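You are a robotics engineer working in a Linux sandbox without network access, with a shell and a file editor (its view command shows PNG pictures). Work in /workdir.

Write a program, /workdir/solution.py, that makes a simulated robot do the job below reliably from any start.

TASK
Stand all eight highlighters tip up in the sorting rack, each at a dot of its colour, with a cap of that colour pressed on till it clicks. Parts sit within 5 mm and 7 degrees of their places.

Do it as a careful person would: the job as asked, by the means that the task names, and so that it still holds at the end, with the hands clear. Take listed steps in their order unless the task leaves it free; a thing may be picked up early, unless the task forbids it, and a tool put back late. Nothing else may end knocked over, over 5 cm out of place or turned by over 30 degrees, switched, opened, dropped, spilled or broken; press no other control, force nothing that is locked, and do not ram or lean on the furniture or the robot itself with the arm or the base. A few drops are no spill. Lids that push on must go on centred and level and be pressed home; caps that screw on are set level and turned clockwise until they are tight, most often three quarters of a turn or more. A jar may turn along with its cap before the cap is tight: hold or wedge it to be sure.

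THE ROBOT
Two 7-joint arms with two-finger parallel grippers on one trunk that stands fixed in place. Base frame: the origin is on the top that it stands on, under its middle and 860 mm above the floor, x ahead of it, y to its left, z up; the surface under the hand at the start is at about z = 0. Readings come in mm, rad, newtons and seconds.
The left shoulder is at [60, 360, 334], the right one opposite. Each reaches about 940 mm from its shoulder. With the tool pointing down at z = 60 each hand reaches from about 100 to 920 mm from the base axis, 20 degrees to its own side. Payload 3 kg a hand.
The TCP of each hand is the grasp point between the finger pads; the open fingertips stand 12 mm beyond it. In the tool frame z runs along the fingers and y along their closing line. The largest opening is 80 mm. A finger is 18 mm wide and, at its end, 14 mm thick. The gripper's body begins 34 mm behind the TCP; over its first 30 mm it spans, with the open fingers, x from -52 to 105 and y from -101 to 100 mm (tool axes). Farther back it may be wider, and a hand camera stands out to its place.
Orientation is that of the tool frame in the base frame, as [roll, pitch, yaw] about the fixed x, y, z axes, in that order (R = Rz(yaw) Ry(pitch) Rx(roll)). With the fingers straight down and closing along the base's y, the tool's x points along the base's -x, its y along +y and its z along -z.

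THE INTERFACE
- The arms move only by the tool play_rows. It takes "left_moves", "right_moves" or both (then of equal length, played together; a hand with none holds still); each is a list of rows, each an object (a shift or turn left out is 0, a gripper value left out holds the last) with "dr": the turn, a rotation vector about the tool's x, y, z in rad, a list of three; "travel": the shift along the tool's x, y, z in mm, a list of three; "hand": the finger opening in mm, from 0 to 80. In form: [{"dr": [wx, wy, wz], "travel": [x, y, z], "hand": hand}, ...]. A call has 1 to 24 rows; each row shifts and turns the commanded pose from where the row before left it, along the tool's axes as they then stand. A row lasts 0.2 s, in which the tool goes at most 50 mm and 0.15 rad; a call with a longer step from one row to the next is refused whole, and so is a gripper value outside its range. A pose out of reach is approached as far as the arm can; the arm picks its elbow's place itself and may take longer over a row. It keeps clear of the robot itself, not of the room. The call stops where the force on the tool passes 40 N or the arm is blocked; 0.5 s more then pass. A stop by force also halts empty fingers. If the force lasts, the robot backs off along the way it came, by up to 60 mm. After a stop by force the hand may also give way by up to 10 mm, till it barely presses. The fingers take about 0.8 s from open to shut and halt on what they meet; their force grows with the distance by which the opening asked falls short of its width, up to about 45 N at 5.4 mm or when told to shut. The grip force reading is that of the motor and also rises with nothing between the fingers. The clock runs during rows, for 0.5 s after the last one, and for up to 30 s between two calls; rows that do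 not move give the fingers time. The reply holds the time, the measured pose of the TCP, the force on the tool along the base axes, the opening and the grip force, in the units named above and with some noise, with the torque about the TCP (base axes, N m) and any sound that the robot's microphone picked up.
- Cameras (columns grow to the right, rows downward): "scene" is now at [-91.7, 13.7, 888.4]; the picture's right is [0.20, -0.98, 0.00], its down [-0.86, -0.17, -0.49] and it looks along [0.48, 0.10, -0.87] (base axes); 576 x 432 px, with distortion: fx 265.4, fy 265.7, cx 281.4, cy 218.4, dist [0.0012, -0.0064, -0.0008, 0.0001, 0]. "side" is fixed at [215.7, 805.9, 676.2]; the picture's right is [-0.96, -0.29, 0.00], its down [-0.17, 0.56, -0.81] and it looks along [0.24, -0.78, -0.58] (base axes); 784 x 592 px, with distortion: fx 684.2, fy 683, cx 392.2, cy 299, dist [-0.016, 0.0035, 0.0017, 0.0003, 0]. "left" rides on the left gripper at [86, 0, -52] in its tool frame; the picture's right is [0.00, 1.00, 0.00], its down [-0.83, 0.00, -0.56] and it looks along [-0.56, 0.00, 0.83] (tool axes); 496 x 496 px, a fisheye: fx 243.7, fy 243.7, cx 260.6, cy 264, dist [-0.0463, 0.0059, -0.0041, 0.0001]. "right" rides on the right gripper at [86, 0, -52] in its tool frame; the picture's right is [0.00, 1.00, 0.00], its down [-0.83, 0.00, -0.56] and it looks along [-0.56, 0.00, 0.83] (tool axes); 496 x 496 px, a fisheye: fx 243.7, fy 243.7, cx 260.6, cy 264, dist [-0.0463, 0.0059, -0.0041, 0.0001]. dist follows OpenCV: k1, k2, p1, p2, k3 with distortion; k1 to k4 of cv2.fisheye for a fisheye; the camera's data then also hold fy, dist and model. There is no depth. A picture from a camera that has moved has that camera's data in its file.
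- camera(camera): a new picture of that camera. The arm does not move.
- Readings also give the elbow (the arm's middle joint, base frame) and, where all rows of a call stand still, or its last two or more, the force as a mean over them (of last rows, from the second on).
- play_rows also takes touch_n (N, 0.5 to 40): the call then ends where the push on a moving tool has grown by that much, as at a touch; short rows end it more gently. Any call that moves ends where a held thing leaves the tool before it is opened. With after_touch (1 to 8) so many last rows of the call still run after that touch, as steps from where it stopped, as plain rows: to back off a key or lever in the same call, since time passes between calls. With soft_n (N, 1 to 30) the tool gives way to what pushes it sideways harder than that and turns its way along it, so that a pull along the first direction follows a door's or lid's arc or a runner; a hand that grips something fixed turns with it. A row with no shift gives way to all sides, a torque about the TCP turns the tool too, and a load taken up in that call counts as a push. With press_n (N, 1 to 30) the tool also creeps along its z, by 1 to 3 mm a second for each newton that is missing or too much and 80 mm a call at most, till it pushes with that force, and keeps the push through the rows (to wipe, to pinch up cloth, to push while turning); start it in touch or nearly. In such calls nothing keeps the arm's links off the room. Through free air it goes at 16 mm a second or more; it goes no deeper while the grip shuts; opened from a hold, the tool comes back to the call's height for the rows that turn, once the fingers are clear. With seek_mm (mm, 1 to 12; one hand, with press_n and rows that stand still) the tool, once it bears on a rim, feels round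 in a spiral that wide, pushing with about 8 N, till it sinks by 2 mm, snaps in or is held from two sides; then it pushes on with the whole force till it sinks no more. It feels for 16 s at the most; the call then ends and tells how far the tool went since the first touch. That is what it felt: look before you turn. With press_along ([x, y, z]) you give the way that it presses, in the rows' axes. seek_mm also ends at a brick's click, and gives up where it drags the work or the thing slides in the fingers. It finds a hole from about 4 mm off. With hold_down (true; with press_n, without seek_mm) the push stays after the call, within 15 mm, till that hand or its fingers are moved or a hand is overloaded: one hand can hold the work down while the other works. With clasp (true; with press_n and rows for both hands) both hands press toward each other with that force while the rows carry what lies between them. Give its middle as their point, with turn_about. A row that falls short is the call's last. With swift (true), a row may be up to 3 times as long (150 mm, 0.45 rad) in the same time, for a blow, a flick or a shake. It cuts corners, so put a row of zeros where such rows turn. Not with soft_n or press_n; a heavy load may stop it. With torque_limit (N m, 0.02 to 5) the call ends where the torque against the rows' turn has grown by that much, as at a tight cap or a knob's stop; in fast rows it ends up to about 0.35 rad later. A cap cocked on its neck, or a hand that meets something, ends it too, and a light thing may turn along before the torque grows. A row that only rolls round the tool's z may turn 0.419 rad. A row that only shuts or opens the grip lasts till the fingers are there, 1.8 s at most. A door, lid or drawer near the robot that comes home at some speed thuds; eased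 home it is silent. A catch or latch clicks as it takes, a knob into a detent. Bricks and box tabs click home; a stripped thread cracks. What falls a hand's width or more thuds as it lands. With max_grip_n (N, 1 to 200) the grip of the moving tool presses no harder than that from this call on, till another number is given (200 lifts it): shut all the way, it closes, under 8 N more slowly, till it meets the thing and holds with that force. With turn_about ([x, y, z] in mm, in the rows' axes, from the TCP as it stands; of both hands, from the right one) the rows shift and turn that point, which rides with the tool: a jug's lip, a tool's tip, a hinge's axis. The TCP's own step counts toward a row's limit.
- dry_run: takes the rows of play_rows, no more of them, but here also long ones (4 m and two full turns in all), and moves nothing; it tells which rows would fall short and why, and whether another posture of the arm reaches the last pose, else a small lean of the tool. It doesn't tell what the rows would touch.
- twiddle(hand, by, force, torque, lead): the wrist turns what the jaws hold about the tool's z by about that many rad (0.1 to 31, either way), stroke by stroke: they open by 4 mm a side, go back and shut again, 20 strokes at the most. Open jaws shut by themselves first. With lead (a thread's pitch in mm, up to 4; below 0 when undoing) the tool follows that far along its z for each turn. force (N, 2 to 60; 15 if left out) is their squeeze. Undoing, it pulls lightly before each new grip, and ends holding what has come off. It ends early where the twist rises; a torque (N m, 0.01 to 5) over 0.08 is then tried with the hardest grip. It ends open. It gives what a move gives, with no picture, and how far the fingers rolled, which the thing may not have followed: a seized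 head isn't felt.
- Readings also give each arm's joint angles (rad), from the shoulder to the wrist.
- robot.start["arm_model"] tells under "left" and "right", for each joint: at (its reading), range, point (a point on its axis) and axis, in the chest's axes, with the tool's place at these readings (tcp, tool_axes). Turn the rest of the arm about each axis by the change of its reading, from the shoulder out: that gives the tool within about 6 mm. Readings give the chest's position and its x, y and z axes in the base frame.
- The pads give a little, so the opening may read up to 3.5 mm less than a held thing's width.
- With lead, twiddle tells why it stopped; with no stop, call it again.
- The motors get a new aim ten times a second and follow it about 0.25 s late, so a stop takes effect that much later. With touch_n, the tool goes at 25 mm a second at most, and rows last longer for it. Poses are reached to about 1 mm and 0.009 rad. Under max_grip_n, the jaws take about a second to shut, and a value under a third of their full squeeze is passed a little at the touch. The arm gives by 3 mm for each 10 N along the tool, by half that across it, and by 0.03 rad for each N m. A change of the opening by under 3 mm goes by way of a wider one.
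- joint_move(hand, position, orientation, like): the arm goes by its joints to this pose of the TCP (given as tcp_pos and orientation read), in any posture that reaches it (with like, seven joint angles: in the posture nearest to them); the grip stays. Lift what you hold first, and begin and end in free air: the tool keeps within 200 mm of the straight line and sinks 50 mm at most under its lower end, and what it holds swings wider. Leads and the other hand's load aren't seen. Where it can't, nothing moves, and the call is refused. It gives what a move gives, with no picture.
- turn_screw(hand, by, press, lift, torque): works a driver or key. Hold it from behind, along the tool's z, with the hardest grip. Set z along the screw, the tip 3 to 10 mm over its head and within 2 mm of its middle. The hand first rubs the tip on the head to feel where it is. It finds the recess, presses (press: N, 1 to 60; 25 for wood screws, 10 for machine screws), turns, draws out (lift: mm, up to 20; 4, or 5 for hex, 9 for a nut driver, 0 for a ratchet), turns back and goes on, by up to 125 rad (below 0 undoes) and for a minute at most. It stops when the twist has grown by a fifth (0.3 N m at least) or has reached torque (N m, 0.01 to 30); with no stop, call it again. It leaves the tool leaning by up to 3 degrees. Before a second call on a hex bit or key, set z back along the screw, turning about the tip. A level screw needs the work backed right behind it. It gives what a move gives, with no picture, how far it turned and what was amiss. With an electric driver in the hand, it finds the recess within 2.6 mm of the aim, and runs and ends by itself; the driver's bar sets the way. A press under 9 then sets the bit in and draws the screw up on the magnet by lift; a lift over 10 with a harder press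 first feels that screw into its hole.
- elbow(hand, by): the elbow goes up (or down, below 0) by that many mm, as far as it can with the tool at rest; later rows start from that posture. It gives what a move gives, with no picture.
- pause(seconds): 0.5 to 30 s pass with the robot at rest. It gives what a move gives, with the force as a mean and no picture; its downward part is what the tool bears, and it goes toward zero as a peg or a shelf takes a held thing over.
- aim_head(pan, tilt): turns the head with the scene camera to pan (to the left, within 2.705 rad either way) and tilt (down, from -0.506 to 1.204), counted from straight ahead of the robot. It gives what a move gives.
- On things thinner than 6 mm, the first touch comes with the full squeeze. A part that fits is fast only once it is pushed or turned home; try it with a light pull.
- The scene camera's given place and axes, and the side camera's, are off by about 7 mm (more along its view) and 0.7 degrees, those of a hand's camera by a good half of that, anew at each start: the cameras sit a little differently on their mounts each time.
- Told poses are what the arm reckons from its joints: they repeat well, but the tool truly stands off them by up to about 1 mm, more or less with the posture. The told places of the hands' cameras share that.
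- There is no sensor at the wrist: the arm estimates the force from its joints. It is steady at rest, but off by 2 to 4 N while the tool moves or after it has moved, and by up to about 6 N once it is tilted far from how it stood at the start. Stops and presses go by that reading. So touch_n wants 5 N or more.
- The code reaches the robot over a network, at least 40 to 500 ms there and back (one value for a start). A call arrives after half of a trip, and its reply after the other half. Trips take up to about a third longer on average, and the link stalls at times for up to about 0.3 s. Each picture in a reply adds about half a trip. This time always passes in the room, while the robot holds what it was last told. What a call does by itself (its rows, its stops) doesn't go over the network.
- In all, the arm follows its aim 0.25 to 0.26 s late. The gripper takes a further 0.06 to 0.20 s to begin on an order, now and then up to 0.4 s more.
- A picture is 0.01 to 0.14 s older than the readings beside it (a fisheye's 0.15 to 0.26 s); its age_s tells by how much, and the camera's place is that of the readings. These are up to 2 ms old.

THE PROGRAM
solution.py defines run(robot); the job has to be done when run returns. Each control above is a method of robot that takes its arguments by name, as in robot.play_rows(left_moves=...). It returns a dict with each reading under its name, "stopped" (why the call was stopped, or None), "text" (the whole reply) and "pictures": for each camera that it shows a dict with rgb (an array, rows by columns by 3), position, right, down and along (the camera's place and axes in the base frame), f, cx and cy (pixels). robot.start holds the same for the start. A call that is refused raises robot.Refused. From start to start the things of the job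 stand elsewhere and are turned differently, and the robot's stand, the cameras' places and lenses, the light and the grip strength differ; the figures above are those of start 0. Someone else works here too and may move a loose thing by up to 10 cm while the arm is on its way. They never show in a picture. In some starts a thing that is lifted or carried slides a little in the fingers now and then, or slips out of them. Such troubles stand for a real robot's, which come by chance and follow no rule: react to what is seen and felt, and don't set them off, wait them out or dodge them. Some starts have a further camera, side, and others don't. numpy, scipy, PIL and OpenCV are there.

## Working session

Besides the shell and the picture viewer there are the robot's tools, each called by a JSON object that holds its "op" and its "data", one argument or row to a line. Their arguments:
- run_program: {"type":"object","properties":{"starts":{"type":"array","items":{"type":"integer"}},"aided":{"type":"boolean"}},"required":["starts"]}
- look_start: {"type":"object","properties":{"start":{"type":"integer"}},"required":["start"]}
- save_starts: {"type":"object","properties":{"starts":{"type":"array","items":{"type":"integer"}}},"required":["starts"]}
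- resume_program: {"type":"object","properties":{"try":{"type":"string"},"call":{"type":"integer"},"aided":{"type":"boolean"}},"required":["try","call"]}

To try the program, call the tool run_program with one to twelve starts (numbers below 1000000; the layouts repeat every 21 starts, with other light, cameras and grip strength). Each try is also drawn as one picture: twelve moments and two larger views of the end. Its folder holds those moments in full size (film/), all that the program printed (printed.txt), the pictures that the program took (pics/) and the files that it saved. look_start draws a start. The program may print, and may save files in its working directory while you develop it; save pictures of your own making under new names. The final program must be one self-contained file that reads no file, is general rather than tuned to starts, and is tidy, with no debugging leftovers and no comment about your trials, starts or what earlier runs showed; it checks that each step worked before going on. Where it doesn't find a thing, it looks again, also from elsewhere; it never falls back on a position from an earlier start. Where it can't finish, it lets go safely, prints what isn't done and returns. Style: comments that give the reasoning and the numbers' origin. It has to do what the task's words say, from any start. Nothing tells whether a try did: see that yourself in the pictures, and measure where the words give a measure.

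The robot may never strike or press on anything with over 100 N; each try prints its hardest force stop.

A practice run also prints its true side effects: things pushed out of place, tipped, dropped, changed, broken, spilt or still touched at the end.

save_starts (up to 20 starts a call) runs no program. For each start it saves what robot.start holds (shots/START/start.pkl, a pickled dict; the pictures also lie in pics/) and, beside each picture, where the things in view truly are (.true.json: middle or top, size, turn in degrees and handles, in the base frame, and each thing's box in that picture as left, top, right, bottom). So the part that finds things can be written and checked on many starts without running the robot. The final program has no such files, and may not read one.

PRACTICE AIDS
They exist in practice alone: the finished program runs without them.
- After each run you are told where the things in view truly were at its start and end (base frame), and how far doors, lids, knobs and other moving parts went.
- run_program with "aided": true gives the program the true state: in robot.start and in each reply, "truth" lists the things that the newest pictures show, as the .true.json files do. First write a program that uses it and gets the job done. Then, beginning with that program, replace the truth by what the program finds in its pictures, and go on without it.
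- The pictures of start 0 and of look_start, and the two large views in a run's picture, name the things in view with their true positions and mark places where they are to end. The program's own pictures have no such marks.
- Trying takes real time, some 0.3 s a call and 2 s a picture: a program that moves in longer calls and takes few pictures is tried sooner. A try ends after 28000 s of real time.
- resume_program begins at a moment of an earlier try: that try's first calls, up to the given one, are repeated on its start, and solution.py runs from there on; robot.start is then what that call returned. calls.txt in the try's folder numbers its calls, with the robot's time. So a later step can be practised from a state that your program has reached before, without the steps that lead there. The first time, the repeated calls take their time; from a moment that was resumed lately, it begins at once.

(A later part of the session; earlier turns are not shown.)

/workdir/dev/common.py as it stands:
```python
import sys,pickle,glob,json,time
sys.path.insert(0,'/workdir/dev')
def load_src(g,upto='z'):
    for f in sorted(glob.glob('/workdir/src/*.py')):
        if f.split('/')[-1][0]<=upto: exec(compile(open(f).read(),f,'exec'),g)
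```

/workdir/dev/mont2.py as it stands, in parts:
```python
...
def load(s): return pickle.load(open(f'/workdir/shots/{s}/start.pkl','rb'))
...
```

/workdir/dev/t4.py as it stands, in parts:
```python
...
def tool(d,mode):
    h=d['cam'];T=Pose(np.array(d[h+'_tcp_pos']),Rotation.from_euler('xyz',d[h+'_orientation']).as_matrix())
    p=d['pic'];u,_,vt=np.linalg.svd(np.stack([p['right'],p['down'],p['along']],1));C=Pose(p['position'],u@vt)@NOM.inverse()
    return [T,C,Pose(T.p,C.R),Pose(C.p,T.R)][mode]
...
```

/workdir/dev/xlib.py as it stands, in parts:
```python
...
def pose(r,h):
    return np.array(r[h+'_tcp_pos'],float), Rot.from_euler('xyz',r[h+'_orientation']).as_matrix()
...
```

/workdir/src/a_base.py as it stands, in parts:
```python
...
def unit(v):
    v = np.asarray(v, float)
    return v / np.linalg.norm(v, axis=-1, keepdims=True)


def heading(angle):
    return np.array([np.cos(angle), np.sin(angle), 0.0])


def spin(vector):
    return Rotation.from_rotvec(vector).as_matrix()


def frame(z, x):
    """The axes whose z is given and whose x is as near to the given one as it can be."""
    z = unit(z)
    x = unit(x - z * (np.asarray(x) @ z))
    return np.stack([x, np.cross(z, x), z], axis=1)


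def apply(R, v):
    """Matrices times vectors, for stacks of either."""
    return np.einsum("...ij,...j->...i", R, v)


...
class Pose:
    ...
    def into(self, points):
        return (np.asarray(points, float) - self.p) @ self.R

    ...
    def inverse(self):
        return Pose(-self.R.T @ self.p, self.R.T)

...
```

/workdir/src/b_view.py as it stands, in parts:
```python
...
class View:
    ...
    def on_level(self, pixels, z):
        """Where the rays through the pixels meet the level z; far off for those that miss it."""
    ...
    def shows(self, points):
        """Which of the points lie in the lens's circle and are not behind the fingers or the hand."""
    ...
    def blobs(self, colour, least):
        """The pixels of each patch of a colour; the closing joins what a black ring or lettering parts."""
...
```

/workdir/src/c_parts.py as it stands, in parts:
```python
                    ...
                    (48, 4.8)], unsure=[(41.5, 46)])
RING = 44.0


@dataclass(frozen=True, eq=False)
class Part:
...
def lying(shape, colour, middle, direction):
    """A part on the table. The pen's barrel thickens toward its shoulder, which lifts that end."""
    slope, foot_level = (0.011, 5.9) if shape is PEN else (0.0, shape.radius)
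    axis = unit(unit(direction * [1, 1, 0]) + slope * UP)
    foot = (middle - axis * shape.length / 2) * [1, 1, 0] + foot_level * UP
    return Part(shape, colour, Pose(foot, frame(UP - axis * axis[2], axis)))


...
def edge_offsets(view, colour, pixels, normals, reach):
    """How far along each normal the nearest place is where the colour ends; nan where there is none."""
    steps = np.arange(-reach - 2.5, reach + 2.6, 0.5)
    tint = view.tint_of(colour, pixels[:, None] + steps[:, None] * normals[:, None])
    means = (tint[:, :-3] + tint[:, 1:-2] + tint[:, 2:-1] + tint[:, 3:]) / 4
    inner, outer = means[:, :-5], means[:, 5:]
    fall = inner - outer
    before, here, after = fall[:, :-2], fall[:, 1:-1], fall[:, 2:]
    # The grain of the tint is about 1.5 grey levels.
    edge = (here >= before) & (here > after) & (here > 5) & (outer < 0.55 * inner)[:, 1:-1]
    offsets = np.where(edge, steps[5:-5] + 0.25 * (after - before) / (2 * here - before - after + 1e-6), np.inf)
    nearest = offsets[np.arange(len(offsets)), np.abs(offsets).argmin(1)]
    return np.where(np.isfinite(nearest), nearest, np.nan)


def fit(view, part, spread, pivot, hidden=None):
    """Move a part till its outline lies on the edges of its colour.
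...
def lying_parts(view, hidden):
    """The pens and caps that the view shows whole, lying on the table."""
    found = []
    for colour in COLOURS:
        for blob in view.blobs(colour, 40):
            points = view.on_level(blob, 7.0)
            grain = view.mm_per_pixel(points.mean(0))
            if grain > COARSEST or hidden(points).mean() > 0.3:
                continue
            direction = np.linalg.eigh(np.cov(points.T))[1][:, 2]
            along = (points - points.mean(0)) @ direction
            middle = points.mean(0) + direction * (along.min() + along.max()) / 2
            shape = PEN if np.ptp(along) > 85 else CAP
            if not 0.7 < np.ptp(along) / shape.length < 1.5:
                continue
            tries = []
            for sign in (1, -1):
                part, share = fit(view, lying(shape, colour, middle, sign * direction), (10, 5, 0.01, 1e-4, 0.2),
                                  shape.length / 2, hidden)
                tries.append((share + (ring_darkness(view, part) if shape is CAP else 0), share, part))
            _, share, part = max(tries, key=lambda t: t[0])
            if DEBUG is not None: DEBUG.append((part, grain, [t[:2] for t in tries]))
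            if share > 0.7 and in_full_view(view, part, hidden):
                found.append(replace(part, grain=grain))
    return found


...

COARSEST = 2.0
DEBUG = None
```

View /workdir/view/a.png

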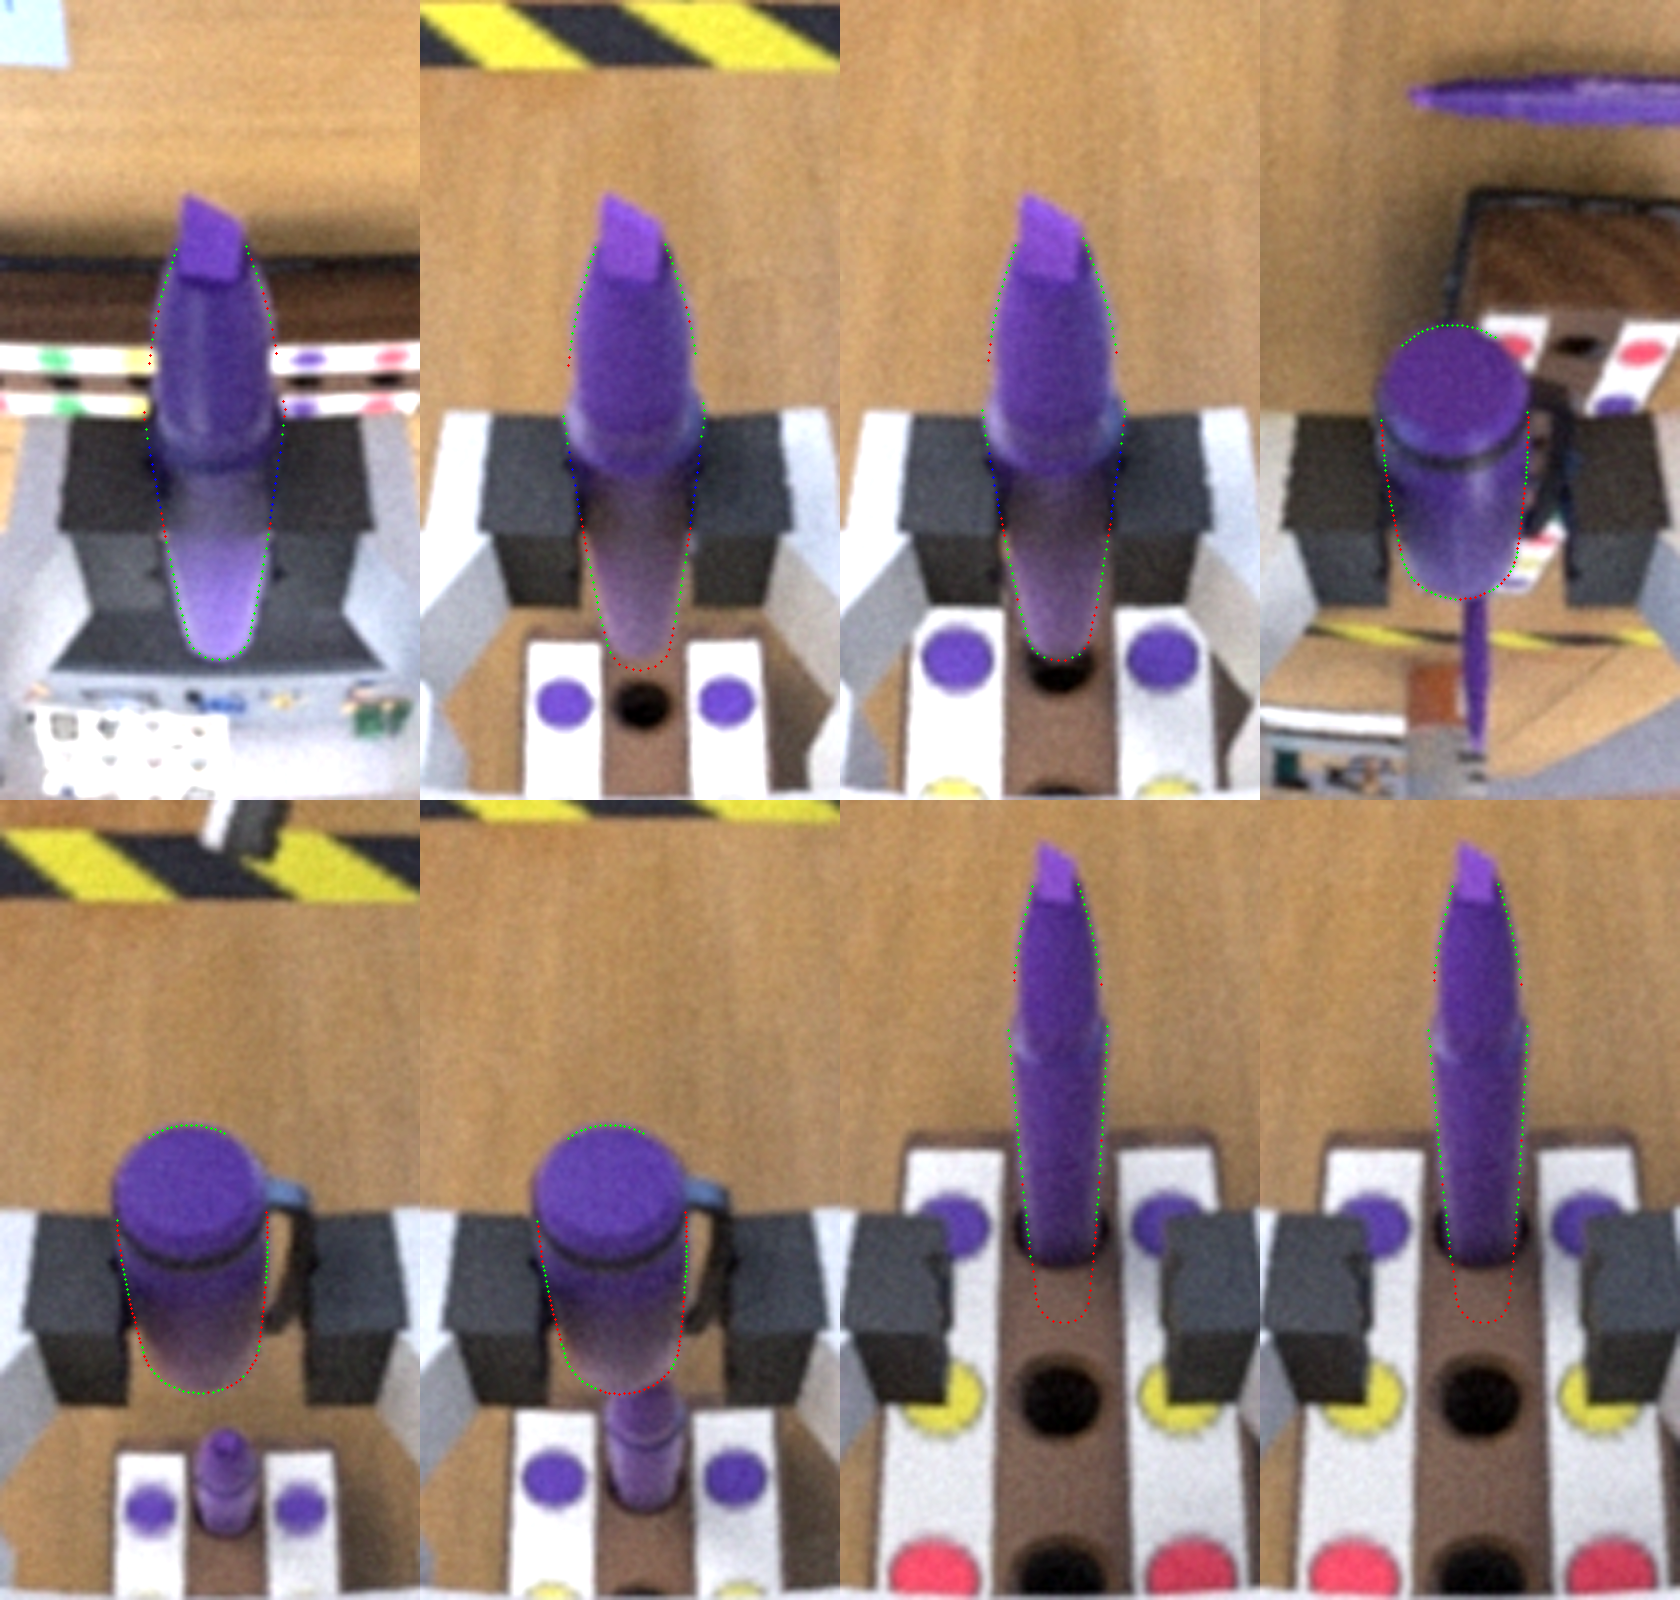

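```bash
cd /workdir; python - <<'E'
s=open('src/c_parts.py').read()
s=s.replace("            if DEBUG is not None: DEBUG.append((part, grain, [t[:2] for t in tries]))\n","")
s=s.replace("\n\nCOARSEST = 2.0\nDEBUG = None\n","")
s=s.replace("RING = 44.0\n","RING = 44.0\nCOARSEST = 1.6  # mm per pixel; in coarser pictures the two ends of a part look alike\nON_TABLE = (10, 5, 0.01, 1e-4, 0.2)  # how a lying part may be off its guess, see fit()\n")
s=s.replace('''fit(view, lying(shape, colour, middle, sign * direction), (10, 5, 0.01, 1e-4, 0.2),
                                  shape.length / 2, hidden)''','''fit(view, lying(shape, colour, middle, sign * direction), ON_TABLE,
                                  shape.length / 2, hidden)''')
s=s.replace("(here > 5) & (outer < 0.55 * inner)","(here > 4.5) & (outer < 0.6 * inner)")
open('src/c_parts.py','w').write(s)
E
cat > src/d_rack.py <<'E'


def dots_in(view):
    """The colour, place and pixel of each patch that has the size and roundness of a dot on the rack's top."""
    found = []
    rim = (DOT_RADIUS + 1.5) * np.array([heading(a) for a in np.arange(0, 6.2, np.pi / 4)])
    for colour in COLOURS:
        for blob in view.blobs(colour, 15):
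            points = view.on_level(blob, RACK_TOP)
            place = points.mean(0)
            narrow, wide = 2 * np.sqrt(np.abs(np.linalg.eigvalsh(np.cov(points[:, :2].T))))
            if abs(narrow + wide - 2 * DOT_RADIUS) < 3 and wide < 1.25 * narrow and view.shows(place + rim).all():
                found.append((colour, place, blob.mean(0)))
    return found


@dataclass(frozen=True, eq=False)
class Rack:
    """The frame lies in the middle of the top, with x toward hole 0, the one that is filled first."""
    pose: Pose
    colours: tuple

    @staticmethod
    def find(view):
        """The rack, if the view shows the pair of dots of each of its holes."""
        pairs = [(a[0], (a[1] + b[1]) / 2, unit(np.cross(UP, a[1] - b[1]))) for a, b in combinations(dots_in(view), 2)
                 if a[0] == b[0] and abs(np.linalg.norm(a[1] - b[1]) - 2 * DOT_OFFSET) < 3.5]
        for _, middle, along in pairs:
            row = [pair for pair in pairs if np.linalg.norm(np.cross(pair[1] - middle, along)) < 15]
            row.sort(key=lambda pair: -pair[1] @ along)
            holes = np.array([pair[1] for pair in row])
            if len(row) == HOLES and np.all(np.abs(np.linalg.norm(np.diff(holes, axis=0), axis=1) - PITCH) < 4):
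                return Rack(Pose(holes.mean(0), frame(UP, holes[0] - holes[-1])), tuple(pair[0] for pair in row))
        return None

    @property
    def along(self):
        return self.pose.R[:, 0]

    def hole(self, index, aside=0.0):
        return self.pose.out([((HOLES - 1) / 2 - index) * PITCH, aside, 0])

    def moved(self, x, y, turned=0.0):
        return replace(self, pose=Pose(self.pose.p + [x, y, 0], spin(turned * UP) @ self.pose.R))

    def reversed(self):
        return replace(self.moved(0, 0, np.pi), colours=self.colours[::-1])

    def dots(self):
        return np.array([self.hole(i, side * DOT_OFFSET) for i in range(HOLES) for side in (1, -1)])

    def match(self, view):
        """Which of the rack's dots the view shows near their places, and at which pixels."""
        dots, numbers, pixels = self.dots(), [], []
        for colour, place, pixel in dots_in(view):
            number = np.linalg.norm(dots - place, axis=1).argmin()
            if self.colours[number // 2] == colour and np.linalg.norm(dots[number] - place) < 14:
                numbers.append(number)
                pixels.append(pixel)
        return np.array(numbers, int), np.array(pixels).reshape(-1, 2)


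def calibrated(rack, mount, views):
    """The rack's place and the camera's true seat on the hand that best explain the dots in all views."""
    matches = [rack.match(view) for view in views]

    def errors(x):
        dots, seat = rack.moved(*x[:3]).dots(), mount @ Pose(x[3:6], spin(x[6:]))
        off = [view.pixels((view.camera @ (view.tool @ seat).inverse()).out(dots[numbers])) - pixels
               for view, (numbers, pixels) in zip(views, matches)]
        # The camera sits within about 4 mm and 0.008 rad of its told place; a dot is found to 0.3 pixels.
        return np.r_[np.concatenate(off).ravel() / 0.3, x[3:6] / 4, x[6:] / 0.008]

    best = least_squares(errors, np.zeros(9), loss="soft_l1", x_scale="jac")
    return rack.moved(*best.x[:3]), mount @ Pose(best.x[3:6], spin(best.x[6:]))
E
cat > src/e_arm.py <<'E'


# -------------------------------------------------------------------------------------------------- arms

class Trouble(Exception):
    """A step did not work out; the message says what was seen or felt."""


def turn(axis, angles):
    """Rotation matrices about one unit axis, for an array of angles."""
    K = np.cross(np.eye(3), axis)
    angles = np.asarray(angles, float)[..., None, None]
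    return np.eye(3) + np.sin(angles) * K + (1 - np.cos(angles)) * (K @ K)


def angle_about(axis, a, b):
    return np.arctan2(np.cross(a, b) @ axis, (a * b).sum(-1) - (a @ axis) * (b @ axis))


def two_turns(first, second, a, b, sign):
    """The angles with turn(first) turn(second) a = b, for axes at right angles; nan where there are none."""
    p, q = b @ first, a @ second
    rest = sign * np.sqrt((a * a).sum(-1) - p * p - q * q)
    between = p[..., None] * first + q[..., None] * second + rest[..., None] * np.cross(first, second)
    return angle_about(first, between, b), angle_about(second, a, between)


class Kinematics:
    """An arm's joints, and its links as rows of balls (x, y, z, radius). All methods take many postures."""

    def __init__(self, start, name):
        model = start["arm_model"][name]
        chest = Pose(np.array(start["chest position"], float), np.array(start["chest axes"], float).T)
        self.told = np.array(model["at"])
        self.low, self.high = np.array(model["range"]).T
        self.axes, self.points = unit(np.array(model["axis"]) @ chest.R.T), chest.out(model["point"])
        self.tool = chest @ Pose(np.array(model["tcp"]), np.array(model["tool_axes"]).T)

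        # The links' sizes are read off the pictures. The forearm reaches the wrist from one side.
        _, shoulder, upper, elbow, wrist, _, flange = self.points
        fingers, forearm = self.tool.R[:, 2], self.axes[4] * np.sign(self.axes[4] @ (wrist - elbow))
        balls = [(0, shoulder + side * out * self.axes[1] - down * UP, 62)
                 for side in (1, -1) for out, down in ((70, 0), (30, 90))]
        balls += [(2, shoulder + share * (upper - shoulder), 62) for share in (0.25, 0.45, 0.65, 0.85)]
        balls += [(2, elbow + side * 55 * self.axes[3], 60) for side in (1, -1)]
        balls += [(4, wrist - back * forearm + aside * self.axes[5], radius) for back, aside, radius in
                  ((330, 0, 60), (270, 0, 60), (210, 15, 62), (150, 65, 42), (80, 80, 42), (0, 80, 52), (0, 0, 52))]
        balls += [(5, flange - back * fingers, 50) for back in (135, 85, 35)]
        balls += [(5, (wrist + flange - 130 * fingers) / 2, 52)]
        self.link, self.centres, self.radii = (np.array(column) for column in zip(*balls))
        self.foot = np.array([[*shoulder[:2], z, radius] for z, radius in
                              ((0, 85), (40, 76), (80, 70), (120, 65), (160, 62), (200, 62))])

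    def forward(self, q):
        """The tool's places and axes, and the links' balls."""
        R, t = np.tile(np.eye(3), (len(q), 1, 1)), np.zeros((len(q), 3))
        balls = np.zeros((len(q), len(self.link), 4))
        balls[..., 3] = self.radii
        for i, (axis, point) in enumerate(zip(self.axes, self.points)):
            step = turn(axis, q[:, i] - self.told[i])
            t, R = t + apply(R, point - step @ point), R @ step
            balls[:, self.link == i, :3] = self.centres[self.link == i] @ R.swapaxes(1, 2) + t[:, None]
        return R @ self.tool.p + t, R @ self.tool.R, balls

    @np.errstate(invalid="ignore")
    def postures(self, pose):
        """Joint angles that put the tool at the pose, for a fan of angles of the last joint.

        With that angle chosen the wrist's place is known. Its distance from the shoulder gives the
        elbow's angle, the shoulder's direction as seen from the wrist gives joints 5 and 6, and the
        three joints of the shoulder make up the rest of the turn.
        """
        axes, (shoulder, elbow, wrist) = self.axes, self.points[[1, 3, 4]]
        d7 = np.linspace(self.low[6], self.high[6], 120) - self.told[6]
        whole, back = pose.R @ self.tool.R.T, turn(axes[6], -d7)
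        wrists = (self.points[6] + back @ (wrist - self.points[6]) - self.tool.p) @ whole.T + pose.p
        whole = whole @ back
        fore, upper = wrist - elbow, shoulder - elbow
        cosine = (fore @ fore + upper @ upper - ((wrists - shoulder) ** 2).sum(1)) / 2
        d4 = angle_about(axes[3], fore, upper) - np.arccos(cosine / np.linalg.norm(fore) / np.linalg.norm(upper))
        bend = turn(axes[3], d4)
        before = elbow + apply(bend.swapaxes(1, 2), upper) - wrist
        after = apply(whole.swapaxes(1, 2), shoulder - wrists)
        found = []
        for wrist_sign in (1, -1):
            d5, d6 = two_turns(axes[4], axes[5], after, before, wrist_sign)
            rest = whole @ (bend @ turn(axes[4], d5) @ turn(axes[5], d6)).swapaxes(1, 2)
            for shoulder_sign in (1, -1):
                d1, d2 = two_turns(axes[0], axes[1], np.tile(axes[2], (len(d7), 1)), rest @ axes[2], shoulder_sign)
                last = (turn(axes[0], d1) @ turn(axes[1], d2)).swapaxes(1, 2) @ rest
                found.append(np.stack([d1, d2, angle_about(axes[2], axes[1], last @ axes[1]), d4, d5, d6, d7], 1))
        middle = (self.low + self.high) / 2
        q = (np.concatenate(found) + self.told - middle + np.pi) % (2 * np.pi) - np.pi + middle
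        return q[((q > self.low) & (q < self.high)).all(1)]
E
cat > dev/t10.py <<'E'
from common import *
load_src(globals(),'e')
ims=[]
for n,cams in((0,('side','scene')),(11,('side','scene'))):
  s=pickle.load(open(f'shots/{n}/start.pkl','rb'))
  for c in cams:
    p=s['pictures'][c];k=1000/p['rgb'].shape[1];im=cv2.resize(p['rgb'],None,fx=k,fy=k);C=Pose(np.array(p['position']),np.stack([p['right'],p['down'],p['along']],1))
    for h in('left','right'):
        K=Kinematics(s,h);q=np.array([s[h+'_joint angles']]);B=np.vstack([K.forward(q)[2][0],K.foot,[[0,0,z,25] for z in range(100,800,50)],[[0,0,z,62] for z in (0,50)]])
        for b in B:
            l=C.into(b[:3])
            if l[2]<b[3]+30: continue
            F=frame(l,np.array([1.,0,0]));a=np.linspace(0,6.29,40);d=np.linalg.norm(l);t=b[3]/np.sqrt(d*d-b[3]**2)
            r=np.stack([t*np.cos(a),t*np.sin(a),a*0+1],1)@F.T
            if (r[:,2]<.1).any():continue
            px=(r[:,:2]/r[:,2:]*p['f']+[p['cx'],p['cy']])*k
            cv2.polylines(im,[px.astype('i4')],True,(255,0,0),1)
    ims.append(im[:750])
cv2.imwrite('view/a.png',np.vstack([np.hstack(ims[:2]),np.hstack(ims[2:])])[...,::-1])
E
python dev/t10.py
```

```text
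(no output)
```

View /workdir/view/a.png

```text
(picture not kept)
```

```bash
cd /workdir; ls src dev; grep -h "STOP\|stopped\|heard\|sank" runs/00[5-9]*/printed.txt | cut -c1-400 | head -20; cat runs/005_start0/printed.txt | cut -c1-260 | head -40
```

```text
dev:
ba0.py
cal0.pkl
common.py
kin.py
mont.py
mont2.py
show.py
t1.py
t10.py
t2.py
t3.py
t4.py
t5.py
t6.py
t7.py
t8.py
t9.py
xlib.py

src:
a_base.py
b_view.py
c_parts.py
d_rack.py
e_arm.py
STOP stopped in row 4 (left hand): the force on the tool changed by as much as was asked; the commanded pose now lies on the row's line, as far along as the tool got
stopped in row 4 (left hand): the force on the tool changed by as much as was asked; the commanded pose now lies on the row's line, as far along as the tool got
STOP stopped in row 5 (left hand): the force on the tool changed by as much as was asked; the commanded pose now lies on the row's line, as far along as the tool got
stopped in row 5 (left hand): the force on the tool changed by as much as was asked; the commanded pose now lies on the row's line, as far along as the tool got
STOP stopped in row 4 (left hand): the force on the tool changed by as much as was asked; the commanded pose now lies on the row's line, as far along as the tool got
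STOP stopped in row 3 (left hand): the force on the tool changed by as much as was asked; the commanded pose now lies on the row's line, as far along as the tool got
STOP stopped in row 4 (left hand): the force on the tool changed by as much as was asked; the commanded pose now lies on the row's line, as far along as the tool got
stopped in row 3 (left hand): it sank and bears again, or is held from two sides; the commanded pose is now the measured one
STOP stopped in row 2 (left hand): the force on the tool changed by as much as was asked; the commanded pose now lies on the row's line, as far along as the tool got
['stopped', 'text', 'clock', 'left_tcp_pos', 'left_orientation', 'left_contact_force', 'left_mean force', 'left_ft_torque', 'left_finger_gap', 'left_grasp_force', 'left_joint angles', 'left_elbow', 'right_tcp_pos', 'right_orientation', 'right_contact_force', 'right_mean force', 'right_ft_torque', 'right_finger_gap', 'right_grasp_force', 'right_joint angles', 'right_elbow', "left joints allow a tur
    93.5 [430.5, 115.9, 15.5] [-0.5, 1.2, -0.2] 19.4 '' ['stopped', 'text', 'clock', 'truth', 'pictures']
STOP stopped in row 13 (left hand): the force on the tool changed by as much as was asked; the commanded pose now lies on the row's line, as far along as the tool got
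    109.0 [479.8, -260.5, 130.6] [3.0, -1.0, 2.6] 19.2 "\nheard: snap\nstopped in row 13 (left hand): the force on the tool changed by as much as was asked; the commanded pose now lies on the row's line, as far along as the tool got" ['stopped', 'text', 'clock', 'heard', 'stopped in row 13 (left hand)', 'truth', 'pictures']
STOP stopped in row 5 (left hand): the force on the tool changed by as much as was asked; the commanded pose now lies on the row's line, as far along as the tool got
    111.5 [479.8, -261.2, 130.0] [2.1, 0.1, 3.6] 19.2 "\nstopped in row 5 (left hand): the force on the tool changed by as much as was asked; the commanded pose now lies on the row's line, as far along as the tool got" ['stopped', 'text', 'clock', 'stopped in row 5 (left hand)', 'truth', 'pictures']
STOP stopped in row 6 (left hand): the force on the tool changed by as much as was asked; the commanded pose now lies on the row's line, as far along as the tool got
    113.9 [479.6, -261.2, 129.9] [2.7, -1.5, 3.8] 19.2 "\nstopped in row 6 (left hand): the force on the tool changed by as much as was asked; the commanded pose now lies on the row's line, as far along as the tool got" ['stopped', 'text', 'clock', 'stopped in row 6 (left hand)', 'truth', 'pictures']
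STOP stopped in row 7 (left hand): the force on the tool changed by as much as was asked; the commanded pose now lies on the row's line, as far along as the tool got
    116.4 [480.1, -261.8, 129.7] [1.0, -1.8, 5.9] 19.2 "\nstopped in row 7 (left hand): the force on the tool changed by as much as was asked; the commanded pose now lies on the row's line, as far along as the tool got" ['stopped', 'text', 'clock', 'stopped in row 7 (left hand)', 'truth', 'pictures']
STOP stopped in row 9 (left hand): the force on the tool changed by as much as was asked; the commanded pose now lies on the row's line, as far along as the tool got
jm right [ 430. -390.  170.] err [-0.1  0.   0.1] [ 0.001  0.002 -0.   ] F [1.8, 3.6, 3.3] want [-0.18 -0.17 -0.14  2.8   1.19  0.8  -2.41] q [-0.138, -0.168, -0.178, 2.798, 1.18, 0.799, -2.405] t 4.6 None
go left [400 100 250] err [-0.1 -0.3 -0.5] [-0.003  0.002  0.002] F [-2.3, 0.6, 0.1] gap 30.2 q [0.255, -0.262, 0.4, 2.567, 0.141, 0.82, 0.548] t 7.1 []
go left [ 219.5 -102.    77. ] err [-0.1  1.  -0.4] [0.004 0.002 0.   ] F [-1.5, 3.0, -0.7] gap 30.2 q [0.658, 0.384, 0.538, 2.402, -0.841, 0.483, 1.925] t 9.6 []
go left [ 219.5 -102.    22. ] err [ 0.7 -0.4  0.5] [0.004 0.002 0.   ] F [-0.7, 1.9, 0.0] gap 30.2 q [0.792, 0.527, 0.377, 2.335, -0.997, 0.412, 2.058] t 11.1 []
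STOP stopped in row 4 (left hand): the force on the tool changed by as much as was asked; the commanded pose now lies on the row's line, as far along as the tool got
go left [ 219.5 -102.     7. ] err [ 0.1 -0.1  6.9] [-0.006  0.001  0.001] F [-0.7, 0.3, 2.7] gap 30.2 q [0.89, 0.534, 0.276, 2.335, -0.974, 0.358, 2.056] t 13.1 []
, 0.763, -2.039]
right_contact_force: [1.3, 3.3, 2.3]
right_ft_torque: [-0.14, 0.08, -0.07]
right_finger_gap: 80.0
right_grasp_force: 0.1
right_joint angles: [-0.138, -0.168, -0.178, 2.796, 1.18, 0.799, -2.403]
right_elbow: [84.8, -378.0, 659.1]
left joints allow a turn about the tool's z of: [5.76, -1.222]
chest position: [-0.1, -0.1, 334.0]
chest axes: [[1.0, 0.0, 0.0], [0.0, 1.0, 0.0], [0.0, 0.0, 1.0]]
head pan, tilt: [0.197, 1.063]
stopped in row 4 (left hand): the force on the tool changed by as much as was asked; the commanded pose now lies on the row's line, as far along as the tool got
go left [ 219.6 -102.1   15.4] err [-0.3 -0.1  0. ] [ 0.006 -0.006  0.   ] F [-0.4, 0.7, -0.1] gap 30.2 q [0.892, 0.529, 0.281, 2.334, -0.965, 0.375, 2.053] t 14.0 []
clock: 15.6
left_tcp_pos: [219.3, -102.0, 15.3]
left_orientation: [3.136, 0.181, 3.141]
left_contact_force: [-0.2, 0.8, -0.3]
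left_mean force: [-0.21, 0.79, -0.31]
left_ft_torque: [0.07, 0.02, -0.2]
left_finger_gap: 12.0
left_grasp_force: 45.0
left_joint angles: [0.894, 0.529, 0.281, 2.334, -0.967, 0.375, 2.053]
left_elbow: [184.9, 168.0, 567.1]
right_tcp_pos: [430.0, -389.9, 170.0]
right_orientation: [3.138, 0.763, -2.039]
right_contact_force: [1.3, 3.1, 2.1]
right_mean force: [1.37, 3.05, 2.17]
right_ft_torque: [-0.2, -0.03, 0.01]
right_finger_gap: 80.0
right_grasp_force: 0.1
right_joint angles: [-0.138, -0.168, -0.178, 2.796, 1.18, 0.799, -2.403]
right_elbow: [84.8, -378.0, 659.1]
left joints allow a turn about the tool's z of: [5.76, -1.222]
chest position: [-0.1, -0.1, 334.0]
```

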